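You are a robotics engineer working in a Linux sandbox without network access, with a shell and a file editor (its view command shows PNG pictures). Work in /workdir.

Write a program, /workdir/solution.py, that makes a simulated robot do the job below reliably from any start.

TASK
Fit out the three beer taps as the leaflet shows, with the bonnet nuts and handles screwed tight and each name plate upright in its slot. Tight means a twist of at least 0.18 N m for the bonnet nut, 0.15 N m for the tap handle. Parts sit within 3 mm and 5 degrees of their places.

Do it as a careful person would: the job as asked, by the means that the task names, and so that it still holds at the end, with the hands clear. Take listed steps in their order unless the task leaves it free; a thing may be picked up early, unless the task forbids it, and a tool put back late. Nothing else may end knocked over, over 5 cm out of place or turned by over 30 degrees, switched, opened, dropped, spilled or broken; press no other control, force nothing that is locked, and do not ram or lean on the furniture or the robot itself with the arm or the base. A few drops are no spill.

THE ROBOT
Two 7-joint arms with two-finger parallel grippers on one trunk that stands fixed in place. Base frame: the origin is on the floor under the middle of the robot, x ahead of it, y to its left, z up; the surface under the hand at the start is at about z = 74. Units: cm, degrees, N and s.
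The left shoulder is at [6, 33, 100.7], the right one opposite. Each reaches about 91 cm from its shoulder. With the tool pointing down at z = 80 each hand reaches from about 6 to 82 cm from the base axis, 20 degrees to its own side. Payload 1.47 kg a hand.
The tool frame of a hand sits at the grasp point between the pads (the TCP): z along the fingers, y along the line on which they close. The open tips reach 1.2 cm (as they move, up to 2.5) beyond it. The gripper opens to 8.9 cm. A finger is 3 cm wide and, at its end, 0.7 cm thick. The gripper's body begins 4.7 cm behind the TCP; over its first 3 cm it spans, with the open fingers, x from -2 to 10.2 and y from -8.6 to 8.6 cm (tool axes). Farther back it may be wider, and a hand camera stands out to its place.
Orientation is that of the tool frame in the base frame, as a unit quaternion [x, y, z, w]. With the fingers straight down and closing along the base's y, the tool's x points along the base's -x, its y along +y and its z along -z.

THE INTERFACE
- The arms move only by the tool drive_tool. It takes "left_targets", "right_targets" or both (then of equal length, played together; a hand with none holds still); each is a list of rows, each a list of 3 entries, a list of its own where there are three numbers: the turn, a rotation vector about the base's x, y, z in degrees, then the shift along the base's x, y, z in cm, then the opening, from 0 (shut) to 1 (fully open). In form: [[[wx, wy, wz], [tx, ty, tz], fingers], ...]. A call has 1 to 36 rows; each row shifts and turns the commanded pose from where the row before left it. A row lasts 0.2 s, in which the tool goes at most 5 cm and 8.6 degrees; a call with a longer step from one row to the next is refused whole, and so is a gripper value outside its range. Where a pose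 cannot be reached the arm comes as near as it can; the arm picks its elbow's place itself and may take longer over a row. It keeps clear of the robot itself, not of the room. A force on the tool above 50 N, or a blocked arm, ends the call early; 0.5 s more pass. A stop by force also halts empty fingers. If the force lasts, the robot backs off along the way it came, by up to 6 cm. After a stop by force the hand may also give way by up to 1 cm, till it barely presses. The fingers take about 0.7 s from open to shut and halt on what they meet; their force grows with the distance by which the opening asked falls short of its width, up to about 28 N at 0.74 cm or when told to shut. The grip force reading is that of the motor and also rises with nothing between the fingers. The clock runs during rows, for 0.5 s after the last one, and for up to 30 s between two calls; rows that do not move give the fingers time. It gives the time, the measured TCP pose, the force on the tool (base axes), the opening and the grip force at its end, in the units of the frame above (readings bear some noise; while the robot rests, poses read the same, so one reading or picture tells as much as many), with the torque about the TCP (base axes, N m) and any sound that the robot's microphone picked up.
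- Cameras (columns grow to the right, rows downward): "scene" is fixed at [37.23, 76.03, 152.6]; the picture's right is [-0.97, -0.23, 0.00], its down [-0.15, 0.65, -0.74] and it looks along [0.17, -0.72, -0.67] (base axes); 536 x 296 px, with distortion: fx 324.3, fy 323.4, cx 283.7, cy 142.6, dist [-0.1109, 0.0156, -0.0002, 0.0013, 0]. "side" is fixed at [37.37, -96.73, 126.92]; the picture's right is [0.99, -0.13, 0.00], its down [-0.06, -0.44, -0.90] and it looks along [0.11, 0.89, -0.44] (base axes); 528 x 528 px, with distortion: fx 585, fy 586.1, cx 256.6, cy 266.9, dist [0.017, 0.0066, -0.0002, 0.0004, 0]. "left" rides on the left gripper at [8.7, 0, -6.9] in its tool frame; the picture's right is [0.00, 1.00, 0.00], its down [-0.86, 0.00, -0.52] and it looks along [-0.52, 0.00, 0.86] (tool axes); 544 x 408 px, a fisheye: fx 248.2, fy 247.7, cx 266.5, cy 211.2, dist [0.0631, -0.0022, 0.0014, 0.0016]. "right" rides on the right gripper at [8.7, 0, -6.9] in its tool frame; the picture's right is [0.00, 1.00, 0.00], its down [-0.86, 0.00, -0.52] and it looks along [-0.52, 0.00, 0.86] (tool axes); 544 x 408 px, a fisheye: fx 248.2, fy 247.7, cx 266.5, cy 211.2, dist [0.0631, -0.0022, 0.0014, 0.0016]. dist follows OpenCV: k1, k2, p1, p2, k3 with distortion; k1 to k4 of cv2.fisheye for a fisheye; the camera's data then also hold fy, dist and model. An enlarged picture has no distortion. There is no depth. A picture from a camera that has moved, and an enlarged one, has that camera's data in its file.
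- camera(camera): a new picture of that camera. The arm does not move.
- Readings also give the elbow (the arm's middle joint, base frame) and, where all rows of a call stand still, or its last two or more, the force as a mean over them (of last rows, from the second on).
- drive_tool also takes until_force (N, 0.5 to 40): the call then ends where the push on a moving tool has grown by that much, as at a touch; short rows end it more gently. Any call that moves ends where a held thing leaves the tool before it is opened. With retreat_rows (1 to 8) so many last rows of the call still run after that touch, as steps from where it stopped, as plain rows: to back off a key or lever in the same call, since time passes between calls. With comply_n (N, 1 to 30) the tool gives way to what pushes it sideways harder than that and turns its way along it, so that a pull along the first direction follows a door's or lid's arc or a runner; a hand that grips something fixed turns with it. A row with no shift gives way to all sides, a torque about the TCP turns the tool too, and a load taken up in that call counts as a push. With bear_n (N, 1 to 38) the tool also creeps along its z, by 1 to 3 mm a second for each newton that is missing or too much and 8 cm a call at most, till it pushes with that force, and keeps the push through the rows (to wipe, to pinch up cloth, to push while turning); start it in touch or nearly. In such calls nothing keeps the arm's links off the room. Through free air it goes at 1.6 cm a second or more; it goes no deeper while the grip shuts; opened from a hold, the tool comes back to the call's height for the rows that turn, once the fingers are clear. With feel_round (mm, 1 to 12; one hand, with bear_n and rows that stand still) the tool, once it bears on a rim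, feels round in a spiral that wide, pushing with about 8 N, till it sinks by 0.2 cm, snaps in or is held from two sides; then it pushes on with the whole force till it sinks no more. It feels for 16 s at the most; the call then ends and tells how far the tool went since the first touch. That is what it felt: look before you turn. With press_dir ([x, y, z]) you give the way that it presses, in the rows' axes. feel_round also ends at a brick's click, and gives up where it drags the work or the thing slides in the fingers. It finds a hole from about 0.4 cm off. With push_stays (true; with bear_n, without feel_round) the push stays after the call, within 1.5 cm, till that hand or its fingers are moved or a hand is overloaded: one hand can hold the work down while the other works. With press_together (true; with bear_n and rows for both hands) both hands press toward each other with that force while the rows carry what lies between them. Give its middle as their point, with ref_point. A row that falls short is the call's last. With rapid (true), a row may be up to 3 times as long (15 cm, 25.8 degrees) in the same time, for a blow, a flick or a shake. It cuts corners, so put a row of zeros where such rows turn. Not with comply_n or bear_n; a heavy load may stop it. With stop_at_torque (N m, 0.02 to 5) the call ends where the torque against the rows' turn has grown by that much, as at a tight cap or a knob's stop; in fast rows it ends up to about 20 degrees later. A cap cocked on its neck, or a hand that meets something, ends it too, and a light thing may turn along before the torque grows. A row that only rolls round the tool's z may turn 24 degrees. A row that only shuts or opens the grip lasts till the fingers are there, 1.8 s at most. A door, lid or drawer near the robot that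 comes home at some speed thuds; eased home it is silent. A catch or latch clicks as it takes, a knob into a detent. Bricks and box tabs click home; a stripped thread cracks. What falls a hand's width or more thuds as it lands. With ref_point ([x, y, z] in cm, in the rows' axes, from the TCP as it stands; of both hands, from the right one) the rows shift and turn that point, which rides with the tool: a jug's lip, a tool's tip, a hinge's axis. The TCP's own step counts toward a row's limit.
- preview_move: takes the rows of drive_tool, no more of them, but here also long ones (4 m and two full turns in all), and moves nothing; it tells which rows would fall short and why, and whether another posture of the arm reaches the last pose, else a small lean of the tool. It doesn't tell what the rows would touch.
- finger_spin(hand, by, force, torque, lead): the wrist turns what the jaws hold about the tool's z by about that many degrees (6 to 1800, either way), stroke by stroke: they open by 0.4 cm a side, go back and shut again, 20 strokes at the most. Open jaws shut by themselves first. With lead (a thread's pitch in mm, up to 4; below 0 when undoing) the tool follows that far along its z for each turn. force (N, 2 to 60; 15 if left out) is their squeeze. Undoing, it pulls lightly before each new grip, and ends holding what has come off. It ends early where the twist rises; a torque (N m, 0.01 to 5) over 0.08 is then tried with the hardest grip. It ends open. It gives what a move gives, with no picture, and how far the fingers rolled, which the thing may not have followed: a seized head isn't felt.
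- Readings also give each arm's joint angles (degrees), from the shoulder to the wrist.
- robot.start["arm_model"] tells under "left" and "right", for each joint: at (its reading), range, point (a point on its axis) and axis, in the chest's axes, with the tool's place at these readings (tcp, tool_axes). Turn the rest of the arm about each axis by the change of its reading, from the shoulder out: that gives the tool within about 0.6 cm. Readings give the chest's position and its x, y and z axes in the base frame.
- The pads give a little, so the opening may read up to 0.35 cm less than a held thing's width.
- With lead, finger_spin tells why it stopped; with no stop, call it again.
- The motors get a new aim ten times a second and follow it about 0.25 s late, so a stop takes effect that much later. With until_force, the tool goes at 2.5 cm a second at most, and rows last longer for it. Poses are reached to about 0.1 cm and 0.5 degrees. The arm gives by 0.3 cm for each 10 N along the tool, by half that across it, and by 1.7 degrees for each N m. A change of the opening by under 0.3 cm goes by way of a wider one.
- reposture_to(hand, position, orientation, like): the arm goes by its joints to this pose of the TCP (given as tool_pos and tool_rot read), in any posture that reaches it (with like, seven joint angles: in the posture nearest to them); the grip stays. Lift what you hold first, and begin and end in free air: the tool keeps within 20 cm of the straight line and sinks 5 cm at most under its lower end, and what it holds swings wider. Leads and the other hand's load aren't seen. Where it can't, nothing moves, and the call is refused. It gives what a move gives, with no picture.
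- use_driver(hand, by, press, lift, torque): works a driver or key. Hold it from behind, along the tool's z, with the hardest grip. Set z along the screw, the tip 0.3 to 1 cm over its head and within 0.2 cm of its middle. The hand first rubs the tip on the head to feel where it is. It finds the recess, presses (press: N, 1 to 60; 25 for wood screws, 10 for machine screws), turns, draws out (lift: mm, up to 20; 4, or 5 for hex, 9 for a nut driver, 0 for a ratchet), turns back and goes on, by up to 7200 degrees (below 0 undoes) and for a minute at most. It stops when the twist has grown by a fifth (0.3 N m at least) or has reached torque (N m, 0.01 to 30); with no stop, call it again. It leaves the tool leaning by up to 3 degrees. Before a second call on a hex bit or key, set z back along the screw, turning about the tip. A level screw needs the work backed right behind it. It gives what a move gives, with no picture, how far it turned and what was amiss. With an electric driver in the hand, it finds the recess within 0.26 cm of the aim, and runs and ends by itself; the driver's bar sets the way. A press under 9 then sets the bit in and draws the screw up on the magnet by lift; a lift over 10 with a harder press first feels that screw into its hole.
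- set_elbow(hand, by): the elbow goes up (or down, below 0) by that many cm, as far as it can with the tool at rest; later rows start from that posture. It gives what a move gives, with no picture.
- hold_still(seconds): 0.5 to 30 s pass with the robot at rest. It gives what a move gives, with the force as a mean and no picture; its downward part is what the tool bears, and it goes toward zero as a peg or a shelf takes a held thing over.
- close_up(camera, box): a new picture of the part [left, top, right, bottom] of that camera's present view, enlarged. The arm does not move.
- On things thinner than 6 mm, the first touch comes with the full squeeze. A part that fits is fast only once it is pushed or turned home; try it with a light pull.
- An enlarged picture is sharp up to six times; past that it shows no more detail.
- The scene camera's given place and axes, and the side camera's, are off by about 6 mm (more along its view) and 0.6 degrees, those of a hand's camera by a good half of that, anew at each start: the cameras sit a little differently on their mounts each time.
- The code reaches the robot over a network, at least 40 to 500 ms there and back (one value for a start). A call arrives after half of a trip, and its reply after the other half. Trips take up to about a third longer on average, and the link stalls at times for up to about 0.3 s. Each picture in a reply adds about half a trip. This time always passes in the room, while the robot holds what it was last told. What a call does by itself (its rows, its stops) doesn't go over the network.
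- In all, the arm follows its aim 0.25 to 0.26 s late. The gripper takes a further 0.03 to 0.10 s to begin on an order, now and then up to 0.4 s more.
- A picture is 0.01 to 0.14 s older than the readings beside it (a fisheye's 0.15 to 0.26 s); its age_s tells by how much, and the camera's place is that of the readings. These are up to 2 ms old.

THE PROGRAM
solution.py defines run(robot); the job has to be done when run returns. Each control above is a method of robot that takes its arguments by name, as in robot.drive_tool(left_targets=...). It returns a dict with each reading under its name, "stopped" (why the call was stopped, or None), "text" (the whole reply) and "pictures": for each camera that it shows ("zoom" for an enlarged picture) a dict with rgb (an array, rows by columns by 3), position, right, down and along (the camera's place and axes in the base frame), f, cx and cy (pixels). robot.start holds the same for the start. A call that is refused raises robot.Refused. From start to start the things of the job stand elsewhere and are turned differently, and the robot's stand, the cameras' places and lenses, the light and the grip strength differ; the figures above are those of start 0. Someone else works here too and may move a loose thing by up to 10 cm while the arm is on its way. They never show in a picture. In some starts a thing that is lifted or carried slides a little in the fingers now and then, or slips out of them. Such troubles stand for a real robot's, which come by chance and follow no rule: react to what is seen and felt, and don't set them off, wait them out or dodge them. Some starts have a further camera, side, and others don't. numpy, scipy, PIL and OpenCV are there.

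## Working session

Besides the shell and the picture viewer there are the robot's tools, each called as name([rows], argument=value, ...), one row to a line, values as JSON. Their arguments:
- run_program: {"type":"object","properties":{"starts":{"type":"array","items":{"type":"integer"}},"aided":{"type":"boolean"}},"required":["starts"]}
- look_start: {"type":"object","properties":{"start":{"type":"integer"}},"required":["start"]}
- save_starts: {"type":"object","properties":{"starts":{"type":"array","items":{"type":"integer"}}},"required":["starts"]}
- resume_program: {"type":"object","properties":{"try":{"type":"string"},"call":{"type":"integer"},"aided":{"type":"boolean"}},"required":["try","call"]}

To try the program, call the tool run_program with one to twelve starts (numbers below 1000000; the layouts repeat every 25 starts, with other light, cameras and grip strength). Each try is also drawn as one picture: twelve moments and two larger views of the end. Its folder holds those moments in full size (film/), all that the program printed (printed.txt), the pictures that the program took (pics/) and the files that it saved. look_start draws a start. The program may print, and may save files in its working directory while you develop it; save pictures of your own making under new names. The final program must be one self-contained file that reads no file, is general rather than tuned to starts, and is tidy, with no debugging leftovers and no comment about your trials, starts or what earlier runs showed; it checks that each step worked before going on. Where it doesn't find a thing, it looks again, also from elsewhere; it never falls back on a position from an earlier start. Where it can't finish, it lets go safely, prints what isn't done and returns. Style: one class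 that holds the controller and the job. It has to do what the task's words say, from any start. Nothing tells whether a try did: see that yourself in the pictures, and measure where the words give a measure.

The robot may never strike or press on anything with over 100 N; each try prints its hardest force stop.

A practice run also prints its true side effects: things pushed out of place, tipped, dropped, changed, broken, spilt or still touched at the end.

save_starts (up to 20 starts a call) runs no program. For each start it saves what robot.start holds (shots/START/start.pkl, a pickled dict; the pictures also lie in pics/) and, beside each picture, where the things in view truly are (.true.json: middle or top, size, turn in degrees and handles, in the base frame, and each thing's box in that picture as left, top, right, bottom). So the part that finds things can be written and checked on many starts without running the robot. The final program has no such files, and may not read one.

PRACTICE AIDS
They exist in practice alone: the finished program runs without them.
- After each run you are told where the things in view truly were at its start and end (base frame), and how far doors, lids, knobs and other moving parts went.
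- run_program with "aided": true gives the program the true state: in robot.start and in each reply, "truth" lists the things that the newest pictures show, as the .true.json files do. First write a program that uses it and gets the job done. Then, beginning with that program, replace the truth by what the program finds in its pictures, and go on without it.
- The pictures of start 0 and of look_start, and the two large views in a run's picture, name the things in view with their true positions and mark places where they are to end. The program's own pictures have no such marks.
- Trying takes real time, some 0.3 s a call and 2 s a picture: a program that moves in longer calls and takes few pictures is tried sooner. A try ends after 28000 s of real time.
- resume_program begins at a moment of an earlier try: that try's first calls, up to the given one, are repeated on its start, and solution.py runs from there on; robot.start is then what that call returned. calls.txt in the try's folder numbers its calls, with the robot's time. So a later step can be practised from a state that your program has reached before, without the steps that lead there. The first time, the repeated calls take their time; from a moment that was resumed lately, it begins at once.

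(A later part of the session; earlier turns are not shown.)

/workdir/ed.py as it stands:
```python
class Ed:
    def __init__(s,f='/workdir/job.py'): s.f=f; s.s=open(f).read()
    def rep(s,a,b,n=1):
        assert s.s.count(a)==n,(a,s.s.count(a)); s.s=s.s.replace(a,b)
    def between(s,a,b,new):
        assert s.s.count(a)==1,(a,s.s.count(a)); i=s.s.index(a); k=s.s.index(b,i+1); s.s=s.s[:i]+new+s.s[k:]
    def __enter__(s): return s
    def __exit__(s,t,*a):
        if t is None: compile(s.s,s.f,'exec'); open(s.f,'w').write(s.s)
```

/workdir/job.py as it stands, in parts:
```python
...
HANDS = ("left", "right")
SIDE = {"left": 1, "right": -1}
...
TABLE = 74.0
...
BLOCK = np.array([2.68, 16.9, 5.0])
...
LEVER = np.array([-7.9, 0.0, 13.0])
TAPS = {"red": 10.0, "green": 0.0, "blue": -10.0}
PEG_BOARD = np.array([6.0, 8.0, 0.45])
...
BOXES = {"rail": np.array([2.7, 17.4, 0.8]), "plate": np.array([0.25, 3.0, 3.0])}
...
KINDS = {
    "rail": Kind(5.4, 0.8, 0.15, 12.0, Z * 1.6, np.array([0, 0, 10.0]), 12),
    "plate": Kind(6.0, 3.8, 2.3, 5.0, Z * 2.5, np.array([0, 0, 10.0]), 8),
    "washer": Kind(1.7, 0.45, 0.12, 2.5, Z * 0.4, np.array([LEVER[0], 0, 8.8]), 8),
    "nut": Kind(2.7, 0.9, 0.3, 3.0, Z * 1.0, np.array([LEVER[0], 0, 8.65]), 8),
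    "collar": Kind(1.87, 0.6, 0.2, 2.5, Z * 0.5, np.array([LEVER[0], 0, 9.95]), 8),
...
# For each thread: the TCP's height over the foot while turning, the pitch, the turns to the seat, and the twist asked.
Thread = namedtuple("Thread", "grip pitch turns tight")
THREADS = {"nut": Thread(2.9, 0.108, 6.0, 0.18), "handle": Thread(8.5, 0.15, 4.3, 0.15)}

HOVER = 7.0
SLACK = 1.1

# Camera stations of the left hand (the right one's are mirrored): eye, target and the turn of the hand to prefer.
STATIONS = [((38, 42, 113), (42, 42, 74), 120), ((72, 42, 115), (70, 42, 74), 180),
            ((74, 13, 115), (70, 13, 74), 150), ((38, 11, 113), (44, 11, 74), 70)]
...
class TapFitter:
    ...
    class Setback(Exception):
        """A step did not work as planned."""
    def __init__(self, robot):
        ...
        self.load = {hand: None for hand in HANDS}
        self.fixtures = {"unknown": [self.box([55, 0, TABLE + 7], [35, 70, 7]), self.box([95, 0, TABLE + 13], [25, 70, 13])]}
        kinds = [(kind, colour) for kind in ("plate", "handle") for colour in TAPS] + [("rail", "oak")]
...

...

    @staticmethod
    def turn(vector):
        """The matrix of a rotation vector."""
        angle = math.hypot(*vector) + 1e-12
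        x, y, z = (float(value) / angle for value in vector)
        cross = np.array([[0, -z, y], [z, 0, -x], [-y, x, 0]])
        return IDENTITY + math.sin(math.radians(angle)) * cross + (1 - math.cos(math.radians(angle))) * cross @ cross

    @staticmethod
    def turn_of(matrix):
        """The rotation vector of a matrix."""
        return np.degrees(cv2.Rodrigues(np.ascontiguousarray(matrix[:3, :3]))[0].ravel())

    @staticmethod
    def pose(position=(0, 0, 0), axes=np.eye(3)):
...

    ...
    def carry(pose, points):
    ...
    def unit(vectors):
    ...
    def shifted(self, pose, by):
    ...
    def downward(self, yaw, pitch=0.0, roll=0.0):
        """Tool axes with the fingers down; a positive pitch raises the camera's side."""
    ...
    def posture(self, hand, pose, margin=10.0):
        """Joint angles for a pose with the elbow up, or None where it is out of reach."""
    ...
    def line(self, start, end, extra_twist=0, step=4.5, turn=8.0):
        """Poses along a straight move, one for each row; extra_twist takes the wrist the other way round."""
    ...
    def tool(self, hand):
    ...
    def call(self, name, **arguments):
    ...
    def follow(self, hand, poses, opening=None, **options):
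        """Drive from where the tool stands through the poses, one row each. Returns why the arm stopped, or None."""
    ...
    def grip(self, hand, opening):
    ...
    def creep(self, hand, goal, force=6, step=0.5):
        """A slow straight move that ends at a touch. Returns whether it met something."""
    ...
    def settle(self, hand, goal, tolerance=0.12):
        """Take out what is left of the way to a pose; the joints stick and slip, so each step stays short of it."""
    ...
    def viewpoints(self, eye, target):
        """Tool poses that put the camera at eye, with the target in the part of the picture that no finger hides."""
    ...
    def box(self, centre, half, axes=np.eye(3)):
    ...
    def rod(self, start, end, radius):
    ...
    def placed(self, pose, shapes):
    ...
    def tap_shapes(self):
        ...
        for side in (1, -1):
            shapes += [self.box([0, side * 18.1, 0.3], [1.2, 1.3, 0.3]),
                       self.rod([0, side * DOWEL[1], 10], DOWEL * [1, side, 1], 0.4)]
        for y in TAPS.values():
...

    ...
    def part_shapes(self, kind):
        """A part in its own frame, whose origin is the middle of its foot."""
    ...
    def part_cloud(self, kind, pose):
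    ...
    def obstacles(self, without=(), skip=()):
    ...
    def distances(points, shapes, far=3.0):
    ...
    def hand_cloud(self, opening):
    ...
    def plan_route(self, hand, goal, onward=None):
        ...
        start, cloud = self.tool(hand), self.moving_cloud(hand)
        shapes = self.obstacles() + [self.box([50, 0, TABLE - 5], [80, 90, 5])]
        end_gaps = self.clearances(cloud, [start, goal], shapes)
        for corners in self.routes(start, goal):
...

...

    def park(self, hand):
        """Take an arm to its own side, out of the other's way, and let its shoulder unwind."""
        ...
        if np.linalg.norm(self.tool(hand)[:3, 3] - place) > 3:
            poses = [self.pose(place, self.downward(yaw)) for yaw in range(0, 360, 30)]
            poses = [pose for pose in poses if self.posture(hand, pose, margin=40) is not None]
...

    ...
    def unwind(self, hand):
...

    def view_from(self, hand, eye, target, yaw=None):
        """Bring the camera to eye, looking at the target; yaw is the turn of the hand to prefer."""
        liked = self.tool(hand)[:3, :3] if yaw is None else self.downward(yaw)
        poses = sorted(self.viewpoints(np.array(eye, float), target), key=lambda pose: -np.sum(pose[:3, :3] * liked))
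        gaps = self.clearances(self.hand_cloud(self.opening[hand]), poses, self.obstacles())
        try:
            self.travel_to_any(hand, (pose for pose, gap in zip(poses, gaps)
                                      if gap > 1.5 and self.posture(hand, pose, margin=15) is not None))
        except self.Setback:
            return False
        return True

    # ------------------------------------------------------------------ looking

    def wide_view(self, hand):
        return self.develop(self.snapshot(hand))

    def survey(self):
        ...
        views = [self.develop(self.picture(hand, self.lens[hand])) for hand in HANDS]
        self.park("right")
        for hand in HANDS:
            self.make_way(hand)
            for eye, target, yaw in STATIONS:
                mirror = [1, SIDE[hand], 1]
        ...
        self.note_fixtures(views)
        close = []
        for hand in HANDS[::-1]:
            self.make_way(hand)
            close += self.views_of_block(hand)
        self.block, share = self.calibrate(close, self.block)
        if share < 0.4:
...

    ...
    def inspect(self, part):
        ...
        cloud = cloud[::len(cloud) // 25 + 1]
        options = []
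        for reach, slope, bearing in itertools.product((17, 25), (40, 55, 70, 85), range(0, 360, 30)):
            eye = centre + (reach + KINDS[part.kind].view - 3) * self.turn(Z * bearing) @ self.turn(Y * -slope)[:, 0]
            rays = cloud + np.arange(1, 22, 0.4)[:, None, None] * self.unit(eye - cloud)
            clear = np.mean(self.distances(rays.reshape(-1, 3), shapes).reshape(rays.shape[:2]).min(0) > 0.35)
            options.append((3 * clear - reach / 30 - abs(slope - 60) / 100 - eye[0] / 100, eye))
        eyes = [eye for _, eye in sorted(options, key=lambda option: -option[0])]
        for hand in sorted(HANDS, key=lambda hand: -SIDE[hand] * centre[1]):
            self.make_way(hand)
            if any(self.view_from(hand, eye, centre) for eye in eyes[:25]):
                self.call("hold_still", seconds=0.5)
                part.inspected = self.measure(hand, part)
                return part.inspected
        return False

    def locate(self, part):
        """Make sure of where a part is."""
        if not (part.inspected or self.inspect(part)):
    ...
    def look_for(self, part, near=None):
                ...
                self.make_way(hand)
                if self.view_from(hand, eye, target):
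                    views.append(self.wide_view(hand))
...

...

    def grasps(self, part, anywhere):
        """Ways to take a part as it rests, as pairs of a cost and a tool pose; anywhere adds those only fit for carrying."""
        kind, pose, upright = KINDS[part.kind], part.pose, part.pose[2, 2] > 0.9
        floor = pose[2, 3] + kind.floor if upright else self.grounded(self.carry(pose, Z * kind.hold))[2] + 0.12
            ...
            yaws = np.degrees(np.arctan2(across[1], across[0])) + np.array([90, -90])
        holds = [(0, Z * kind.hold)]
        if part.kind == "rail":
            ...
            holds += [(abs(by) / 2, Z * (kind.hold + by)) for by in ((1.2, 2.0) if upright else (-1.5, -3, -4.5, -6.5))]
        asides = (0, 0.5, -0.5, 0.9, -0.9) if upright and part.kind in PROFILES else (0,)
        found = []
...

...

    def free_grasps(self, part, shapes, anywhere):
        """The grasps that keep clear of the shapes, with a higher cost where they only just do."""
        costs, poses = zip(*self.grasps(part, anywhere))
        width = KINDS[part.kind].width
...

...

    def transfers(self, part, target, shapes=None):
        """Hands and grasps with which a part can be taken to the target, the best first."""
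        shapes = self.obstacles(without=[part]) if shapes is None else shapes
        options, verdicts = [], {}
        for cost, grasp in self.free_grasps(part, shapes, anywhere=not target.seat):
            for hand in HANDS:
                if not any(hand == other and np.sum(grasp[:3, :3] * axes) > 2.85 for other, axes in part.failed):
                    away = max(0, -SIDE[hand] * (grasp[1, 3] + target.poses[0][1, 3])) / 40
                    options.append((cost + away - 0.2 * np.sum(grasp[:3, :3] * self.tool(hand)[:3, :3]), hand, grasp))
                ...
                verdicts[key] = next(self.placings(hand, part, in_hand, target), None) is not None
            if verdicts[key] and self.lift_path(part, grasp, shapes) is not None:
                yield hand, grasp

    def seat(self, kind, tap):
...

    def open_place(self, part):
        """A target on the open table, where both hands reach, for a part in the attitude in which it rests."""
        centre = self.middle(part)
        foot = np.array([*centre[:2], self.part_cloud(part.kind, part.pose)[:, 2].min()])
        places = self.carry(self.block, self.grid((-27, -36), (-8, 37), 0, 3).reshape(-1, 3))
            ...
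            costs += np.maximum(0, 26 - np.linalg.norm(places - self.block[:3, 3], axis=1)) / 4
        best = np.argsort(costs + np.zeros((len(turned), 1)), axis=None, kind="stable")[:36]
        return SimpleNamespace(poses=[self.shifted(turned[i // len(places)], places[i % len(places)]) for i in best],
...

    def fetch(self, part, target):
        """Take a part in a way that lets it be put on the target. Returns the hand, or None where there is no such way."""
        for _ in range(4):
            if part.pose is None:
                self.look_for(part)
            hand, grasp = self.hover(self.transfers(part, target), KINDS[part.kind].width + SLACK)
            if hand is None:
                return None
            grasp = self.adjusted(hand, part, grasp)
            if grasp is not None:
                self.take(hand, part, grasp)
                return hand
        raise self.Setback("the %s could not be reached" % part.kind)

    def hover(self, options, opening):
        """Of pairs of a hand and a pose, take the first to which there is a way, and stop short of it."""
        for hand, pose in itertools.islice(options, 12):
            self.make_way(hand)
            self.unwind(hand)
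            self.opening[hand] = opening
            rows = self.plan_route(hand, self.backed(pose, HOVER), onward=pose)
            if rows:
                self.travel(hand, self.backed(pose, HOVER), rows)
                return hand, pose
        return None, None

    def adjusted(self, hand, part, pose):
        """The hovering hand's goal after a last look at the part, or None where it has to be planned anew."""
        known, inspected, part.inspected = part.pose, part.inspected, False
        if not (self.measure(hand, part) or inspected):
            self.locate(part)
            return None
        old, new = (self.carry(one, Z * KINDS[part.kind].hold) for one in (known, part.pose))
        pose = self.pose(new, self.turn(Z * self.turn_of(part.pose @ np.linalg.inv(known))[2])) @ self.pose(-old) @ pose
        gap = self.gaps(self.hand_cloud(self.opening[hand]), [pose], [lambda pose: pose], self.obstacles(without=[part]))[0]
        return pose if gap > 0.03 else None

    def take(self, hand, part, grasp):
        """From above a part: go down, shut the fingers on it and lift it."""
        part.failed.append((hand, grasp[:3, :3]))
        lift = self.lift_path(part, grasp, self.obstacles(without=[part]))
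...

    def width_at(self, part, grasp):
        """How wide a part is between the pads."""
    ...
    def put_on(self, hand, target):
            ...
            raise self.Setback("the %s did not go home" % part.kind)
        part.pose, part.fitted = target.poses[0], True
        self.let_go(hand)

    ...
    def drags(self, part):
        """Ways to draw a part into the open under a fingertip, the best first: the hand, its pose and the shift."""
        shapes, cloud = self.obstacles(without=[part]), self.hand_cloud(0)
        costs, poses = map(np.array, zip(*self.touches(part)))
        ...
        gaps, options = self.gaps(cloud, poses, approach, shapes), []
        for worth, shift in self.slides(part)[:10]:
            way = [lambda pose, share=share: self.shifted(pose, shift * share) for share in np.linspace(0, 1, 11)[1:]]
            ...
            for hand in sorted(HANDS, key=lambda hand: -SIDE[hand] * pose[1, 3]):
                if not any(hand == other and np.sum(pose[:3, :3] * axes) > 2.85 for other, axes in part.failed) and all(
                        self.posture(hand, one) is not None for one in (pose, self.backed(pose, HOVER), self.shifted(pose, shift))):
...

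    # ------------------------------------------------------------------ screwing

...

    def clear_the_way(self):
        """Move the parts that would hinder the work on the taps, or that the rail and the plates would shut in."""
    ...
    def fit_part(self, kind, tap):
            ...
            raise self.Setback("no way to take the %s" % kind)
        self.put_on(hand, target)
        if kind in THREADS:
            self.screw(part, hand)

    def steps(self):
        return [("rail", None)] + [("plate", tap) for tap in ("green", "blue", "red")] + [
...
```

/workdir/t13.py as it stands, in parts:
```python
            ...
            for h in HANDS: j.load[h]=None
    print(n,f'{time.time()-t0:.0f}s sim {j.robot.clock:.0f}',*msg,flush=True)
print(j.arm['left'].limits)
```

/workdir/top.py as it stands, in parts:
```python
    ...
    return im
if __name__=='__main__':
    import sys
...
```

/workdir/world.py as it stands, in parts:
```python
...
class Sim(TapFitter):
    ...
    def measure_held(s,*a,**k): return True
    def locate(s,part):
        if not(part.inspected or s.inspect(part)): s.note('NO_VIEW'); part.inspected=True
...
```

```bash
cd /workdir; for n in 18 10; do echo == $n; tail -n 32 runs/023_start$n/log.txt | sed 's/ j\[[^]]*\]//; s/cpu[0-9.]* drive_//' | cut -c1-210; done; ls runs/023_start18/pics runs/023_start10/pics | tail -40 | grep png | tr '\n' ' '
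```

```text
== 18
   #22 t50.1  r rows13 {} rel[-4.78 -5.28 27.  ] z[ 0.22  0.02 -0.98] op8.9 F[0.2, 0.0, 0.2] M[-0.02, 0.01, 0.02]  []
   #25 t55.5  r rows15 {} rel[ -7.74 -13.9   25.99] z[ 0.29  0.29 -0.91] op8.9 F[-0.3, 0.3, -0.6] M[-0.02, 0.01, 0.02]  []
   #28 t60.3  r rows12 {} rel[-36.07 -43.02  32.15] z[-0.  0. -1.] op8.9 F[1.5, 1.0, 0.4] M[0.01, 0.03, 0.0]  []
   #29 t61.6  r rows3 {} rel[-36.06 -43.01  32.16] z[-0.  0. -1.] op8.9 F[-0.7, 0.6, 1.1] M[-0.01, 0.01, -0.02]  []
   #30 t65.6 cpu0.0 repost r rows0 {} rel[-36.06 -43.    32.16] z[-0. -0. -1.] op8.9 F[0.3, 0.3, 0.3] M[0.01, 0.01, -0.04]  []
   #31 t69.4  l rows15 {} rel[-15.24   9.46  21.08] z[ 0.5  -0.38 -0.78] op8.89 F[0.2, -0.7, -0.4] M[0.04, -0.01, -0.04]  []
   #34 t75.4  l rows18 {} rel[-5.05  5.03 27.28] z[ 0.21 -0.01 -0.98] op8.89 F[0.4, 0.0, -0.5] M[0.02, -0.01, 0.0]  []
   #37 t81.0  l rows16 {} rel[-8.36 13.42 26.04] z[ 0.29 -0.27 -0.92] op8.89 F[0.4, 0.0, 0.1] M[0.0, 0.02, -0.02]  []
#39 t82.3 ===== clear
   #40 t104.8  l rows15 {} rel[-35.69  60.8   32.03] z[ 0. -0. -1.] op8.89 F[0.6, -0.8, -0.9] M[0.05, -0.03, 0.0]  []
   #41 t108.8  r rows16 {} rel[-18.15  10.42  11.97] z[ 0.67 -0.36 -0.65] op8.9 F[-0.1, 0.0, 0.9] M[0.02, -0.05, -0.01]  []
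#43 t110.0 seen rail  0.91 moved [ 0.01 -0.3   0.  ] [-0.   -0.02 -0.24] true [ 0.12  0.02 -0.  ]
   #44 t115.2  r rows6 {} rel[-18.23  10.34  27.01] z[ 0.67 -0.36 -0.65] op8.9 F[0.5, 1.4, 0.4] M[0.01, 0.01, -0.01]  []
   #45 t122.3 cpu0.0 repost r rows0 {} rel[-18.16  10.34  27.01] z[ 0.67 -0.35 -0.65] op8.9 F[-0.8, 0.0, -0.8] M[0.0, -0.01, -0.01]  []
   #46 t127.7  r rows23 {} rel[-10.69   4.63  10.23] z[ 0.51 -0.14 -0.85] op0.01 F[0.5, -0.1, -0.5] M[0.04, -0.01, 0.0]  []
   #47 t129.4  r rows5 {'until_force': 6} rel[-9.58  4.43  8.62] z[ 0.51 -0.14 -0.85] op0.01 F[0.4, 0.0, 0.9] M[0.0, 0.0, -0.04]  []
   #48 t132.1  r rows10 {'until_force': 6} rel[-7.26  3.65  4.79] z[ 0.52 -0.13 -0.85] op0.01 F[0.1, 0.3, 0.6] M[0.01, -0.03, -0.04]  []
   #49 t134.7  r rows8 {'until_force': 2.5} rel[-7.07  3.82  3.95] z[ 0.51 -0.14 -0.85] op0.01 F[-1.1, -0.5, 0.0] M[0.02, -0.01, 0.03] stopped in row 8 (right hand): the force on the tool changed by as much as 
#49 t134.7 touch [ 0.11  0.09 -0.25] [-4.  0.  0.]
   #50 t135.8  r rows2 {'bear_n': 8, 'press_dir': [0, 0, -1]} rel[-7.77  3.78  3.83] z[ 0.52 -0.14 -0.84] op0.01 F[4.6, -0.8, 6.2] M[0.04, -0.09, -0.07]  []
   #51 t136.9  r rows2 {'bear_n': 8, 'press_dir': [0, 0, -1]} rel[-8.55  3.91  3.82] z[ 0.52 -0.13 -0.84] op0.01 F[8.3, 2.1, 4.4] M[0.03, -0.2, -0.01]  []
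   #52 t138.0  r rows2 {'bear_n': 8, 'press_dir': [0, 0, -1]} rel[-8.6   3.87  3.8 ] z[ 0.54 -0.13 -0.83] op0.01 F[25.8, 6.1, 1.2] M[0.02, -0.55, -0.1]  []
   #53 t139.1  r rows2 {'bear_n': 8, 'press_dir': [0, 0, -1]} rel[-8.7   3.86  3.76] z[ 0.56 -0.13 -0.82] op0.01 F[43.4, 7.9, 2.9] M[0.08, -0.99, -0.12]  []
   #54 t140.4  r rows3 {'until_force': 12} rel[-8.71  3.85  3.87] z[ 0.56 -0.13 -0.82] op0.01 F[2.0, 0.8, -0.1] M[0.02, -0.05, -0.03] stopped in row 3 (right hand): the force on the tool passed its limit at 52 
   #55 t141.9  r rows4 {} rel[-8.79  3.78  8.78] z[ 0.55 -0.13 -0.82] op0.01 F[-0.4, 0.6, -1.1] M[-0.01, 0.01, 0.03]  ['stops so far: 1, the hardest at 52 N']
   #56 t143.9  r rows5 {} rel[-20.19   6.1   13.31] z[ 0.7  -0.03 -0.72] op0.01 F[-0.1, -0.4, 0.8] M[-0.02, 0.03, -0.01]  ['stops so far: 1, the hardest at 52 N']
#58 t145.1 seen rail  0.84 moved [0.5  0.04 0.01] [-0.   -0.07  3.46] true [ 0.05  0.04 -0.02]
#58 t145.1 drag True
   #59 t153.0  l rows36 {} rel[-22.03  20.82  13.75] z[ 0.7   0.16 -0.7 ] op8.89 F[-3.2, 32.9, 18.3] M[-2.15, 0.65, -1.54]  ['left hand out of reach, approached as far as the arm can: row 33 (row 33: the arm wo
   #60 t153.9  l rows9 {} rel[-22.05  20.78  13.75] z[ 0.7   0.15 -0.7 ] op8.89 F[-3.6, 31.2, 18.4] M[-2.1, 0.66, -1.55]  ['left hand out of reach, approached as far as the arm can: row 1 (row 1: the arm would 
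   #61 t154.9  l rows8 {} rel[-22.05  20.78  13.75] z[ 0.7   0.15 -0.7 ] op8.89 F[-2.2, 32.0, 18.5] M[-2.13, 0.66, -1.51]  ['left hand out of reach, approached as far as the arm can: row 1 (row 1: the arm would
   #62 t158.8  l rows36 {} rel[-21.26  16.62   9.31] z[ 0.5  -0.22 -0.84] op8.89 F[-0.6, -0.5, -1.7] M[0.03, 0.0, 0.02] stopped in row 16 (right hand): the force on the tool passed its limit at 64 N (the readin
== 10
   #33 t78.2  l rows18 {} rel[-4.91  5.09 27.26] z[ 0.21 -0.01 -0.98] op8.88 F[-0.3, -0.4, -0.3] M[-0.02, -0.01, -0.04]  []
   #36 t83.8  l rows16 {} rel[-8.36 13.62 25.95] z[ 0.29 -0.27 -0.92] op8.88 F[-0.4, -0.4, 0.5] M[-0.01, -0.04, 0.01]  []
#38 t85.0 ===== clear
   #39 t105.5  l rows8 {} rel[-18.96   0.63  11.76] z[ 0.68  0.36 -0.64] op8.88 F[0.1, -0.8, 0.0] M[0.0, 0.0, -0.01]  []
#41 t106.7 seen rail  0.92 moved [ 0.29 -0.08 -0.01] [ 0.03 -0.01 -0.92] true [0.04 0.02 0.01]
   #42 t111.3  l rows6 {} rel[-22.71   0.75  27.05] z[ 0.67  0.36 -0.65] op8.88 F[-0.6, -0.1, 0.5] M[0.0, 0.01, 0.03]  []
   #43 t118.5 cpu0.0 repost l rows0 {} rel[-22.73   0.62  27.04] z[ 0.68  0.36 -0.64] op8.88 F[-0.5, -0.3, 0.6] M[-0.01, 0.03, -0.04]  []
   #44 t120.7  l rows7 {} rel[-13.2    4.87   8.27] z[ 0.79  0.   -0.62] op0.0 F[-0.3, 0.4, 0.0] M[0.03, -0.02, 0.02]  []
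   #45 t122.2  l rows4 {'until_force': 6} rel[-11.72   4.81   7.26] z[ 0.79  0.   -0.62] op0.0 F[0.0, 0.0, -0.1] M[0.01, -0.01, 0.01]  []
   #46 t125.1  l rows10 {'until_force': 6} rel[-8.07  4.78  4.36] z[ 0.79 -0.   -0.61] op0.0 F[-0.5, 0.3, 0.7] M[0.02, -0.01, 0.0]  []
   #47 t126.0  l rows1 {'until_force': 6} rel[-7.97  4.74  4.46] z[ 0.79  0.   -0.61] op0.0 F[0.2, 0.7, 0.8] M[0.02, 0.01, 0.02]  []
   #48 t128.5  l rows8 {'until_force': 2.5} rel[-8.03  4.7   3.7 ] z[ 0.79  0.   -0.62] op0.0 F[-0.2, 0.4, 0.7] M[0.01, -0.01, -0.01] stopped in row 8 (left hand): the force on the tool changed by as much as wa
#48 t128.5 touch [-0.04 -0.09 -0.2 ] [-4.  0.  0.]
   #49 t129.7  l rows2 {'bear_n': 8, 'press_dir': [0, 0, -1]} rel[-8.75  4.76  3.64] z[ 0.79  0.   -0.61] op0.0 F[2.8, -0.2, 5.6] M[0.04, -0.05, -0.06]  []
   #50 t130.8  l rows2 {'bear_n': 8, 'press_dir': [0, 0, -1]} rel[-9.14  4.83  3.75] z[ 0.8 -0.  -0.6] op0.0 F[7.5, -0.1, 8.6] M[0.1, -0.42, -0.14]  []
   #51 t131.9  l rows2 {'bear_n': 8, 'press_dir': [0, 0, -1]} rel[-10.55   4.76   3.73] z[ 0.8 -0.  -0.6] op0.0 F[5.1, -0.4, 8.4] M[0.09, -0.18, -0.12]  []
   #52 t133.0  l rows2 {'bear_n': 8, 'press_dir': [0, 0, -1]} rel[-11.55   4.74   3.74] z[ 0.8 -0.  -0.6] op0.0 F[4.7, -0.4, 8.1] M[0.12, -0.22, -0.08]  []
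   #53 t134.3  l rows3 {'until_force': 12} rel[-12.06   4.76   4.16] z[ 0.79  0.   -0.62] op0.0 F[-0.2, 0.5, -0.1] M[0.01, 0.01, -0.02]  []
   #54 t135.9  l rows4 {} rel[-12.18   4.79   9.15] z[ 0.79  0.   -0.62] op0.0 F[0.2, 0.0, 0.1] M[-0.02, 0.01, 0.0]  []
   #55 t139.1  l rows11 {} rel[-17.71  -4.69  12.31] z[ 0.4   0.63 -0.67] op0.0 F[-0.2, 0.6, -0.3] M[0.02, -0.01, -0.02]  []
#57 t140.3 seen rail  0.29 moved [ 1.29  0.02 -0.01] [-0.03 -0.   -4.03] true [1.37 0.05 0.02]
   #58 t148.8  l rows36 {} rel[-17.68   6.16  22.52] z[ 0.14  0.23 -0.96] op0.0 F[0.0, 0.4, 0.0] M[-0.01, -0.02, 0.02]  []
   #59 t151.3  l rows9 {} rel[-17.5    8.21  24.38] z[ 0.08  0.15 -0.99] op0.0 F[-0.1, 0.7, 0.4] M[0.01, 0.01, 0.0]  []
   #61 t154.4  l rows10 {} rel[-22.12  -5.89  21.14] z[ 0.38  0.49 -0.79] op0.0 F[-0.6, -0.1, 0.1] M[-0.01, -0.01, 0.0]  []
   #63 t157.7  l rows11 {} rel[-12.6   -1.22  27.09] z[ 0.29  0.15 -0.95] op0.0 F[0.3, 0.1, 0.1] M[0.02, -0.01, 0.0]  []
   #65 t160.0  l rows6 {} rel[-12.38  13.13  26.91] z[ 0.29 -0.15 -0.95] op0.0 F[-0.9, 0.6, -0.7] M[-0.01, 0.02, 0.01]  []
   #67 t164.0  l rows9 {} rel[-23.4    6.9    6.96] z[ 0.95  0.   -0.32] op0.0 F[0.5, 0.5, -0.2] M[-0.02, 0.03, -0.01]  []
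#69 t165.2 seen rail  0.93 moved [-0.22 -0.45  0.02] [-0.02 -0.1  -0.19] true [ 0.15  0.03 -0.02]
#69 t165.2 drag True
   #70 t168.4  l rows9 {} rel[-20.47   7.08   3.39] z[ 0.98  0.12 -0.19] op0.0 F[-10.2, 10.0, 27.0] M[-0.42, 2.51, -1.22]  []
   #71 t171.7  l rows12 {} rel[-17.16  -7.78   3.86] z[ 0.76  0.59 -0.27] op0.0 F[-1.1, 0.1, 5.0] M[-0.08, 0.34, -0.06]  []
   #74 t176.5  l rows12 {} rel[-16.95  16.22  11.13] z[ 0.49 -0.52 -0.7 ] op0.0 F[-0.5, 0.1, 0.0] M[0.01, -0.01, 0.02]  []
000_left.png 000_right.png 000_scene.png 000_side.png 004_left.png 006_left.png 009_left.png 011_left.png 016_right.png 018_right.png 021_right.png 023_right.png 027_zoom.png 031_zoom.png 035_zoom.png 042_zoom.png 047_zoom.png 051_zoom.png 056_zoom.png 076_zoom.png 
```

```bash
cd /workdir; grep -A12 "===== rail" runs/020_start6/log.txt | cut -c1-170 | tail -6; python - <<'EOF'
from ed import Ed
with Ed() as e:
    e.rep('''            shapes += [self.box([0, side * 18.1, 0.3], [1.2, 1.3, 0.3]),
''','''            shapes += [self.box([0, side * 18.1, 0.12], [1.2, 1.3, 0.12]), self.rod([0, side * 18.2, 0], [0, side * 18.2, 0.7], 0.6),
''')
    e.rep('''        shapes = self.obstacles() + [self.box([50, 0, TABLE - 5], [80, 90, 5])]
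''','''        shapes = self.obstacles() + [self.table]
''')
    e.rep('''        self.fixtures = {"unknown"''','''        self.table = self.box([50, 0, TABLE - 5], [80, 90, 5])
        self.vacant_slots = []
        self.fixtures = {"unknown"''')
    e.rep('''        liked = self.tool(hand)[:3, :3] if yaw is None''','''        self.make_way(hand)
        liked = self.tool(hand)[:3, :3] if yaw is None''')
    e.rep("poses, self.obstacles())\n        try:","poses, self.obstacles() + [self.table])\n        try:")
    e.rep('''        for hand in HANDS:
            self.make_way(hand)
            for eye, target, yaw in STATIONS:''','''        for hand in HANDS:
            for eye, target, yaw in STATIONS:''')
    e.rep('''        self.park("right")
        for hand in HANDS:''','''        for hand in HANDS:''')
    e.rep('''        close = []
        for hand in HANDS[::-1]:
            self.make_way(hand)
            close += self.views_of_block(hand)
''','''        close = self.views_of_block("right") + self.views_of_block("left")
''')
    e.rep('''                self.make_way(hand)
                if self.view_from(hand, eye, target):''','''                if self.view_from(hand, eye, target):''')
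    e.between('''        options = []
        for reach, slope, bearing''','    def locate(','''        options = []
        for reach, slope, bearing in itertools.product((17, 26), (40, 55, 70, 82), range(0, 360, 30)):
            eye = centre + (reach + KINDS[part.kind].view - 3) * self.turn(Z * bearing) @ self.turn(Y * -slope)[:, 0]
            rays = cloud + np.arange(1, 22, 0.4)[:, None, None] * self.unit(eye - cloud)
            clear = np.mean(self.distances(rays.reshape(-1, 3), shapes).reshape(rays.shape[:2]).min(0) > 0.35)
            for hand in HANDS:
                stretch = np.linalg.norm(eye - self.arm[hand].points[1])
                options.append((3 * clear - reach / 30 - abs(slope - 65) / 100 - max(0, stretch - 55) / 20
                                - self.is_parked(hand) / 5, hand, eye))
        for _, hand, eye in sorted(options, key=lambda option: -option[0])[:80]:
            if self.view_from(hand, eye, centre):
                self.call("hold_still", seconds=0.5)
                part.inspected = self.measure(hand, part)
                break
        return part.inspected

''')
    e.between('''    def view_from(self, hand, eye, target, yaw=None):''','''    # ------------------------------------------------------------------ looking''','''    def view_from(self, hand, eye, target, yaw=None):
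        """Bring the camera to eye, looking at the target; yaw is the turn of the hand to prefer. Returns whether it can."""
        liked = self.tool(hand)[:3, :3] if yaw is None else self.downward(yaw)
        poses = sorted(self.viewpoints(np.array(eye, float), target), key=lambda pose: -np.sum(pose[:3, :3] * liked))
        gaps = self.clearances(self.hand_cloud(self.opening[hand]), poses, self.obstacles() + [self.table])
        poses = (pose for pose, gap in zip(poses, gaps) if gap > 1.5 and self.posture(hand, pose, margin=15) is not None)
        for pose in itertools.islice(poses, 4):
            self.make_way(hand)
            rows = self.plan_route(hand, pose)
            if rows:
                self.travel(hand, pose, rows)
                return True
        return False

''')
    e.between('''    def park(self, hand):''','''            poses = [self.pose(place''','''    def is_parked(self, hand):
        return np.linalg.norm(self.tool(hand)[:3, 3] - PARKING * [1, SIDE[hand], 1]) < 3

    def park(self, hand):
        """Take an arm to its own side, out of the other's way, and let its shoulder unwind."""
        place = PARKING * [1, SIDE[hand], 1]
        if not self.is_parked(hand):
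''')
    e.rep("SLACK = 1.1\n","SLACK = 1.1\nPARKING = np.array([34.0, 52.0, 106.0])\n")
    e.rep("Thread = namedtuple","Thread = namedtuple")
    e.rep("HOVER = 7.0\n","# A way to get at a part: the hand, the tool's pose at the part, and what is to follow from there.\nPlan = namedtuple(\"Plan\", \"hand pose onward\")\n\nHOVER = 7.0\n")
    e.rep('''            if verdicts[key] and self.lift_path(part, grasp, shapes) is not None:
                yield hand, grasp
''','''            lift = self.lift_path(part, grasp, shapes) if verdicts[key] else None
            if lift is not None:
                yield Plan(hand, grasp, lift)
''')
    e.rep('''                if not any(hand == other and np.sum(grasp[:3, :3] * axes) > 2.85 for other, axes in part.failed):
                    away''','''                if not self.has_failed(part, hand, grasp):
                    away''')
    e.rep('''    def transfers(self, part, target, shapes=None):
        """Hands and grasps with which a part can be taken to the target, the best first."""''','''    @staticmethod
    def has_failed(part, hand, pose):
        return any(hand == plan.hand and np.sum(pose[:3, :3] * plan.pose[:3, :3]) > 2.85 for plan in part.failed)

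    def transfers(self, part, target, shapes=None):
        """Plans by which a part can be taken to the target, the best first."""''')
    e.between('''    def open_place(self, part):''','''        centre = self.middle(part)
        foot''','''    def open_place(self, part, away_from=None):
        """A target where both hands reach: a vacant slot of the rack for a plate, or else the open table."""
        if part.kind == "plate" and not self.is_low(part):
            return SimpleNamespace(poses=self.vacant_slots[:1], seat=True, rise=3.0)
''')
    e.rep('''        best = np.argsort(costs + np.zeros''','''        if away_from is not None:
            costs += (25 - self.distances(places, self.placed(away_from.pose, self.part_shapes(away_from.kind)), 25.0)) / 4
        best = np.argsort(costs + np.zeros''')
    e.between('''    def fetch(self, part, target):''','''    def width_at(''','''    def fetch(self, part, target):
        """Take a part in a way that lets it be put on the target. Returns the hand, or None where there is no such way."""
        plan = self.seize(part, lambda: self.transfers(part, target))
        if plan is None:
            return None
        if part.kind == "plate" and not self.is_low(part):
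            self.vacant_slots.append(part.pose)
        lifted = self.shifted(self.tool(plan.hand), plan.onward)
        if self.creep(plan.hand, lifted, force=12, step=1.0) or not self.holds(plan.hand):
            raise self.Setback("the %s did not come up" % part.kind)
        part.failed.clear()
        return plan.hand

    def seize(self, part, plans):
        """Shut the fingers on a part by the best of the plans, which are made anew if it has moved. Returns that plan, or None."""
        for _ in range(4):
            if part.pose is None:
                self.look_for(part)
            plan = self.hover(plans(), KINDS[part.kind].width + SLACK)
            if plan is None:
                return None
            grasp = self.adjusted(plan.hand, part, plan.pose)
            if grasp is not None:
                part.failed.append(plan)
                self.take(plan.hand, part, grasp)
                return plan
        raise self.Setback("the %s could not be reached" % part.kind)

    def hover(self, plans, opening):
        """Follow the first of the plans to which there is a way, and stop short of the part."""
        for plan in itertools.islice(plans, 12):
            self.make_way(plan.hand)
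            self.unwind(plan.hand)
            self.opening[plan.hand] = opening
            rows = self.plan_route(plan.hand, self.backed(plan.pose, HOVER), onward=plan.pose)
            if rows:
                self.travel(plan.hand, self.backed(plan.pose, HOVER), rows)
                return plan
        return None

    def adjusted(self, hand, part, pose):
        """The hovering hand's goal after a last look at the part, or None where it has to be planned anew."""
        known, inspected, part.inspected = part.pose, part.inspected, False
        if not (self.measure(hand, part) or inspected):
            self.locate(part)
            return None
        old, new = (self.carry(one, Z * KINDS[part.kind].hold) for one in (known, part.pose))
        pose = self.pose(new, self.turn(Z * self.turn_of(part.pose @ np.linalg.inv(known))[2])) @ self.pose(-old) @ pose
        gap = self.gaps(self.hand_cloud(self.opening[hand]), [pose], [lambda pose: pose], self.obstacles(without=[part]))[0]
        return pose if gap > 0.03 else None

    def approach(self, hand, part, goal):
        """From above a part, go along the fingers to the goal."""
        self.creep(hand, self.backed(goal, HOVER - 2.5))
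        met = self.creep(hand, self.backed(goal, 0.5))
        if not met:
            self.settle(hand, goal, 0.1)
        if met or np.linalg.norm(self.tool(hand)[:3, 3] - goal[:3, 3]) > 0.35:
            self.creep(hand, self.backed(goal, HOVER), force=15)
            raise self.Setback("the fingers met something beside the %s" % part.kind)

    def take(self, hand, part, grasp):
        """From above a part: go down and shut the fingers on it."""
        self.approach(hand, part, grasp)
        self.load[hand], part.in_hand = part, np.linalg.inv(self.tool(hand)) @ part.pose
        part.in_hand[1, 3] -= self.carry(part.in_hand, Z * KINDS[part.kind].hold)[1]
        part.width = self.width_at(part, grasp)
        self.grip(hand, 0)
        if not self.holds(hand):
            self.let_go(hand)
            raise self.Setback("the %s was not between the fingers" % part.kind)

''')
    e.rep("        part.pose, part.fitted = target.poses[0], True\n","        part.pose = target.poses[0]\n")
    e.rep('''        self.put_on(hand, target)
        if kind in THREADS:''','''        self.put_on(hand, target)
        part.fitted = True
        if kind in THREADS:''')
    e.rep('''"""Ways to draw a part into the open under a fingertip, the best first: the hand, its pose and the shift."""
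''','''"""Plans to draw a part into the open under a fingertip, the best first."""
        slides = self.slides(part)[:10] if self.is_low(part) else []
        if not slides:
            return
''')
    e.rep("for worth, shift in self.slides(part)[:10]:","for worth, shift in slides:")
    e.between('''                if not any(hand == other and np.sum(pose[:3, :3] * axes)''','    # ------------------------------------------------------------------ screwing','''                if not self.has_failed(part, hand, pose) and all(
                        self.posture(hand, one) is not None for one in (pose, self.backed(pose, HOVER), self.shifted(pose, shift))):
                    yield Plan(hand, pose, shift)

    def drag(self, part):
        """Draw a part into the open under a fingertip. Returns whether there was a way to try that."""
        plan = self.hover(self.drags(part), 0.0)
        if plan is None:
            return False
        hand = plan.hand
        part.failed.append(plan)
        self.approach(hand, part, self.shifted(plan.pose, Z * 0.6))
        self.creep(hand, self.shifted(plan.pose, -0.5 * Z), force=2.5, step=0.15)
        self.note("touch", self.tool(hand)[:3, 3] - plan.pose[:3, 3], plan.onward)
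        start = self.tool(hand)
        self.follow(hand, self.line(start, self.shifted(start, plan.onward), step=0.4),
                    bear_n=7 if part.kind == "rail" else 3, press_dir=[0, 0, -1], until_force=12)
        part.pose, part.inspected = self.shifted(part.pose, (self.tool(hand) - start)[:3, 3] * [1, 1, 0]), False
        self.creep(hand, self.shifted(self.tool(hand), Z * 1.2), force=12)
        self.back_away(hand)
        self.locate(part)
        return True

    def rail_way(self, rail, side, stages):
        """Poses of the rail as it is drawn to one side with its trailing end on the table.

        A stage gives that end's x and y in the block's frame, the rail's turn and its slope."""
        local = np.linalg.inv(self.block) @ rail.pose
        flip = self.pose(axes=self.turn(Z * 180 * (local[1, 1] < 0)))
        local = local @ flip
        stages = np.array([[*self.carry(local, -side * BOXES["rail"] * Y)[:2], self.turn_of(local)[2], 0], *stages])
        states = np.vstack([np.linspace(a, b, int(np.abs(b - a).max() / 1.2) + 2)[1:] for a, b in zip(stages, stages[1:])])
        return [self.block @ self.pose([x, y, 0.05], self.turn(Z * yaw) @ self.turn(X * side * slope))
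                @ self.pose(side * BOXES["rail"] * Y) @ flip for x, y, yaw, slope in states]

    def withdrawals(self, rail):
        """Plans to draw the rail lengthwise from behind the spouts, by one end, and to lay it down in the open."""
        if rail.kind != "rail":
            return
        shapes, cloud = self.obstacles(without=[rail]), self.part_cloud("rail", np.eye(4))
        middle = self.carry(np.linalg.inv(self.block), rail.pose[:3, 3])
        for side in (1, -1):
            start, clear = middle[1] - side * BOXES["rail"][1], side * (max(TAPS.values()) + 2.5)
            legs = [[(CHANNEL, start, 0, first), (CHANNEL, clear, 0, last)] for first in range(9) for last in range(first, 23, 2)]
            ways = [self.rail_way(rail, side, leg) for leg in legs]
            gaps = [self.clearances(cloud[::2], way[3::2], shapes).min() for way in ways]
            leg, way = legs[np.argmax(gaps)], ways[np.argmax(gaps)]
            if max(gaps) < 0.15:
                continue
            grasps = [(cost, grasp) for cost, grasp in self.free_grasps(rail, shapes, self.end_grasps(rail))
                      if side * (grasp[1, 3] - rail.pose[1, 3]) > 0]
            for _, grasp in sorted(grasps, key=lambda pair: pair[0])[:8]:
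                hold = np.linalg.inv(rail.pose) @ grasp
                both = np.vstack([cloud[::2], self.carry(hold, self.hand_cloud(KINDS["rail"].width + SLACK)[::2])])
                if self.clearances(both, way[3::2], shapes).min() < 0.12:
                    continue
                for _ in range(150):
                    x, y, yaw, out = self.random.uniform([-27, -28, -20, -27], [-15, 12, 20, -14])
                    slope = leg[1][3]
                    whole = self.rail_way(rail, side, leg + [(out, clear, 0, slope), (x, side * y, yaw, slope), (x, side * y, yaw, 0)])
                    if self.room(rail, whole[-1:])[0] > 0.5 and self.clearances(both, whole[len(way) + 3::2], shapes).min() > 0.7:
                        for hand in HANDS[::side]:
                            if not self.has_failed(rail, hand, grasp) and all(self.posture(hand, pose @ hold) is not None for pose in whole[::5]):
                                yield Plan(hand, grasp, whole)
                        break

    def withdraw(self, rail):
        """Draw the rail from behind the spouts. Returns whether there was a way to try that."""
        plan = self.seize(rail, lambda: self.withdrawals(rail))
        if plan is None:
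            return False
        self.follow(plan.hand, [pose @ np.linalg.inv(rail.in_hand) for pose in plan.onward], until_force=10)
        rail.pose = self.tool(plan.hand) @ rail.in_hand
        self.let_go(plan.hand)
        self.locate(rail)
        return True

    def is_low(self, part):
        return self.part_cloud(part.kind, part.pose)[:, 2].max() < TABLE + 4.5

    def move_aside(self, part, away_from=None):
        """Carry or draw a part into the open. Returns whether there was a way to try that."""
        self.locate(part)
        place = self.open_place(part, away_from)
        hand = self.fetch(part, place) if place.poses else None
        if hand is None:
            return self.drag(part) or self.withdraw(part)
        (self.put_on if place.seat else self.put_down)(hand, place)
        return True

    def could_move(self, part, gone):
        """Whether a part could be moved aside if the other parts named were gone."""
        poses = [other.pose for other in gone]
        for other in gone:
            other.pose = None
        place = self.open_place(part)
        possible = any(itertools.chain(self.transfers(part, place) if place.poses else [], self.drags(part), self.withdrawals(part)))
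        for other, pose in zip(gone, poses):
            other.pose = pose
        return possible

    def free(self, part):
        """Move a part that cannot be taken to its seat, or else those that are in the way."""
        if self.move_aside(part):
            return
        others = [other for other in self.parts if other is not part and other.pose is not None and not other.fitted and other.kind != "plate"]
        cloud = self.part_cloud(part.kind, part.pose)
        gaps = [self.distances(cloud, self.placed(other.pose, self.part_shapes(other.kind)), 25.0).min() for other in others]
        blockers = [others[i] for i in np.argsort(gaps) if gaps[i] < 25]
        if not self.could_move(part, blockers):
            raise self.Setback("there is no way to take the %s" % part.kind)
        for other in blockers[::-1]:
            rest = [one for one in blockers if one is not other]
            if self.could_move(part, rest):
                blockers = rest
        self.note("blockers", [(other.kind, (self.middle(other) - self.block[:3, 3]).round()) for other in blockers])
        for other in blockers:
            self.move_aside(other, away_from=part)

''')
    e.rep('''    def free_grasps(self, part, shapes, anywhere):
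        """The grasps that keep clear of the shapes, with a higher cost where they only just do."""
        costs, poses = zip(*self.grasps(part, anywhere))''','''    def free_grasps(self, part, shapes, holds):
        """The grasps that keep clear of the shapes, with a higher cost where they only just do."""
        costs, poses = zip(*self.grasps(part, holds))''')
    e.rep("self.free_grasps(part, shapes, anywhere=not target.seat)","self.free_grasps(part, shapes, self.holds_on(part, anywhere=not target.seat))")
    e.rep("self.free_grasps(rail, shapes, self.end_grasps(rail))","self.free_grasps(rail, shapes, ends)")
    e.rep('''        middle = self.carry(np.linalg.inv(self.block), rail.pose[:3, 3])
''','''        middle = self.carry(np.linalg.inv(self.block), rail.pose[:3, 3])
        ends = [(abs(by) / 2, np.array([0, by, KINDS["rail"].hold])) for by in (14, -14, 15, -15, 16, -16)]
''')
    e.between('''        holds = [(0, Z * kind.hold)]''','''        asides =''','')
    e.rep('''    def grasps(self, part, anywhere):
        """Ways to take a part as it rests, as pairs of a cost and a tool pose; anywhere adds those only fit for carrying."""
''','''    @staticmethod
    def holds_on(part, anywhere):
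        """The points by which a part may be held, each with a cost; anywhere adds those that only do for carrying."""
        hold = Z * KINDS[part.kind].hold
        offsets = [0 * Z]
        if part.kind == "rail":
            offsets += [Y * by for by in (3, -3, 6, -6)]
        elif part.kind == "handle" and anywhere:
            offsets += [Z * by for by in ((1.2, 2.0) if part.pose[2, 2] > 0.9 else (-1.5, -3, -4.5, -6.5))]
        return [(np.linalg.norm(offset) / 2, hold + offset) for offset in offsets]

    def grasps(self, part, holds):
        """Ways to take a part as it rests, as pairs of a cost and a tool pose."""
''')
    e.rep('TAPS = {"red"','CHANNEL = -6.5\nTAPS = {"red"')
    e.between('''    def clear_the_way(self):''','    def steps(self):','''    def clear_the_way(self, behind):
        """Move the parts behind the block's face, or those before it, that would hinder the work or be shut in by it."""
        levers = [self.rod(self.carry(self.block, LEVER + Y * y - 4 * Z), self.carry(self.block, LEVER + Y * y), 8) for y in TAPS.values()]
        coming = [shape for kind, tap in self.steps()[:4] for shape in self.placed(self.seat(kind, tap).poses[0], self.part_shapes(kind))]
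        order = [kind for kind, _ in self.steps()]
        for part in sorted(self.parts, key=lambda part: -order.index(part.kind)):
            if part.kind in BOXES or part.pose is None or behind != (self.middle(part)[0] > self.block[0, 3] - BLOCK[0]):
                continue
            gone = [other for other in self.parts if order.index(other.kind) < order.index(part.kind)]
            for _ in range(3):
                hinders = self.distances(self.part_cloud(part.kind, part.pose), levers).min() < 0
                target = self.seat(part.kind, part.colour if part.colour in TAPS else "green")
                if not hinders and any(self.transfers(part, target, self.obstacles(without=[part, *gone]) + coming)):
                    break
                self.note("free", part.kind, self.middle(part) - self.block[:3, 3])
                self.free(part)

    def fit_part(self, kind, tap):
        part, target = self.choose_part(kind, tap), self.seat(kind, tap)
        for _ in range(4):
            hand = self.fetch(part, target)
            if hand is not None:
                break
            self.note("free", part.kind, self.middle(part) - self.block[:3, 3])
            self.free(part)
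        else:
            raise self.Setback("no way to take the %s" % kind)
        self.put_on(hand, target)
        part.fitted = True
        if kind in THREADS:
            self.screw(part, hand)

''')
EOF
cat > t16.py <<'EOF'
from world import *
import sys,traceback
class S(Sim):
    def drag(s,part):
        t=time.time(); r0=rel(s,part); ok=Sim.drag(s,part); s.note('drag',ok,'->',rel(s,part)); return ok
    def withdraw(s,part):
        ok=Sim.withdraw(s,part); s.note('withdraw',ok,'->',rel(s,part)); return ok
    def put_down(s,hand,target):
        p=s.load[hand]; Sim.put_down(s,hand,target); s.note('down',p.kind,rel(s,p))
    def note(s,*w):
        if w[0] not in('touch',): Sim.note(s,*w)
    def put_on(s,hand,target):
        part=s.load[hand]; seated=s.bring(hand,target); s.creep(hand,seated); part.pose=target.poses[0]; s.let_go(hand)
    def screw(s,part,hand): part.pose=s.shifted(part.pose,-.65*Z)
def job(n,steps=None,clear=True):
    j=world(n,S); t0=time.time()
    for h in HANDS: j.park(h)
    def guard(f,*a):
        try: f(*a)
        except j.Setback as e:
            j.notes.append(f'!!SETBACK {a} {e}')
            for h in HANDS: j.load[h]=None
            return False
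        return True
    if clear: guard(j.clear_the_way,True)
    for k,tap in j.steps()[:steps]:
        p=j.choose_part(k,tap)
        if not guard(j.fit_part,k,tap): p.pose=j.shifted(j.seat(k,tap).poses[0],-Z*.65*(k in THREADS)); p.fitted=True
        if k=='rail' and clear: guard(j.clear_the_way,False)
    print(n,f'{time.time()-t0:.0f}s sim {j.robot.clock:.0f}',' | '.join(j.notes),flush=True); return j
if __name__=='__main__':
    for n in [int(a) for a in sys.argv[1:]] or STARTS: job(n)
EOF
(timeout 570 python -c "
from t16 import *
job(18,1,False); job(12,1,False)" > o1.txt 2>&1 &  timeout 570 python -c "
from t16 import *
job(14,4,False); job(10,1,False)" > o2.txt 2>&1; wait); cat o1.txt o2.txt
```

```text
   #45 t114.8 cpu0.0 drive_ l rows4 {'until_force': 12} rel[-23.78   4.55   6.68] z[ 0. -0. -1.] op5.39 F[-0.2, 0.6, -2.1] M[0.01, 0.03, -0.02] j[ 23   4  20 142  -3  34 
   #46 t118.9 cpu0.5 drive_ l rows14 {} rel[-0.18 -0.13 14.31] z[ 0.  0. -1.] op5.39 F[-0.7, -0.2, -1.9] M[0.02, 0.02, 0.02] j[ 22  35  13  84  -8  62 126]  []
#47 t118.9 seen rail held 0.79 moved [ 0.06  0.   -0.03] [-0.19  0.01  0.11] true [-0.07 -0.07 -0.09]
   #48 t120.2 cpu0.1 drive_ l rows1 {'until_force': 6} rel[-0.06  0.07 14.67] z[ 0. -0. -1.] op5.39 F[0.7, 0.1, -2.1] M[-0.01, 0.01, -0.02] j[ 21  34  13  83  -8  63 126]
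   #49 t138.7 cpu0.0 drive_ l rows30 {'bear_n': 12, 'feel_round': 3, 'press_dir': [0, 0, -1]} rel[ 0.02  0.26 12.11] z[-0.  0. -1.] op5.39 F[0.6, 2.8, 6.2] M[0.05, 0.26, 
#49 t138.7 put rail [ 0.09  0.22 -0.31] [0.6, 2.8, 6.2] None
18 94s sim 214 free rail [-6.35  4.7   0.8 ] | drag False -> [-6.4  4.7] | withdraw False -> [-6.4  4.7] | blockers [('washer', array([-13.,  16.,   0.])), ('handle', array([-1., 29.,  6.])), ('washer', array([-16.,  11.,   0.])), ('handle', array([-13.,  39.,   5.]))] | down washer [-27.  15.] | down handle [-27.  21.] | down washer [-27.   3.] | down handle [-27. -30.] | free rail [-6.35  4.7   0.8 ] | drag False -> [-6.4  4.7] | withdraw True -> [-17.2  25. ]
12 14s sim 71 free rail [-18.15   4.9    0.8 ] | drag True -> [-26.2   4.9]
14 3s sim 163 free plate [  2.35 -37.     3.6 ]
10 73s sim 116 free rail [-6.65  5.9   0.8 ] | drag False -> [-6.7  5.9] | withdraw False -> [-6.7  5.9] | blockers [('nut', array([-17.,  -2.,   1.]))] | down nut [-27. -30.] | free rail [-6.65  5.9   0.8 ] | drag False -> [-6.7  5.9] | withdraw True -> [-24.9  12.4]
```

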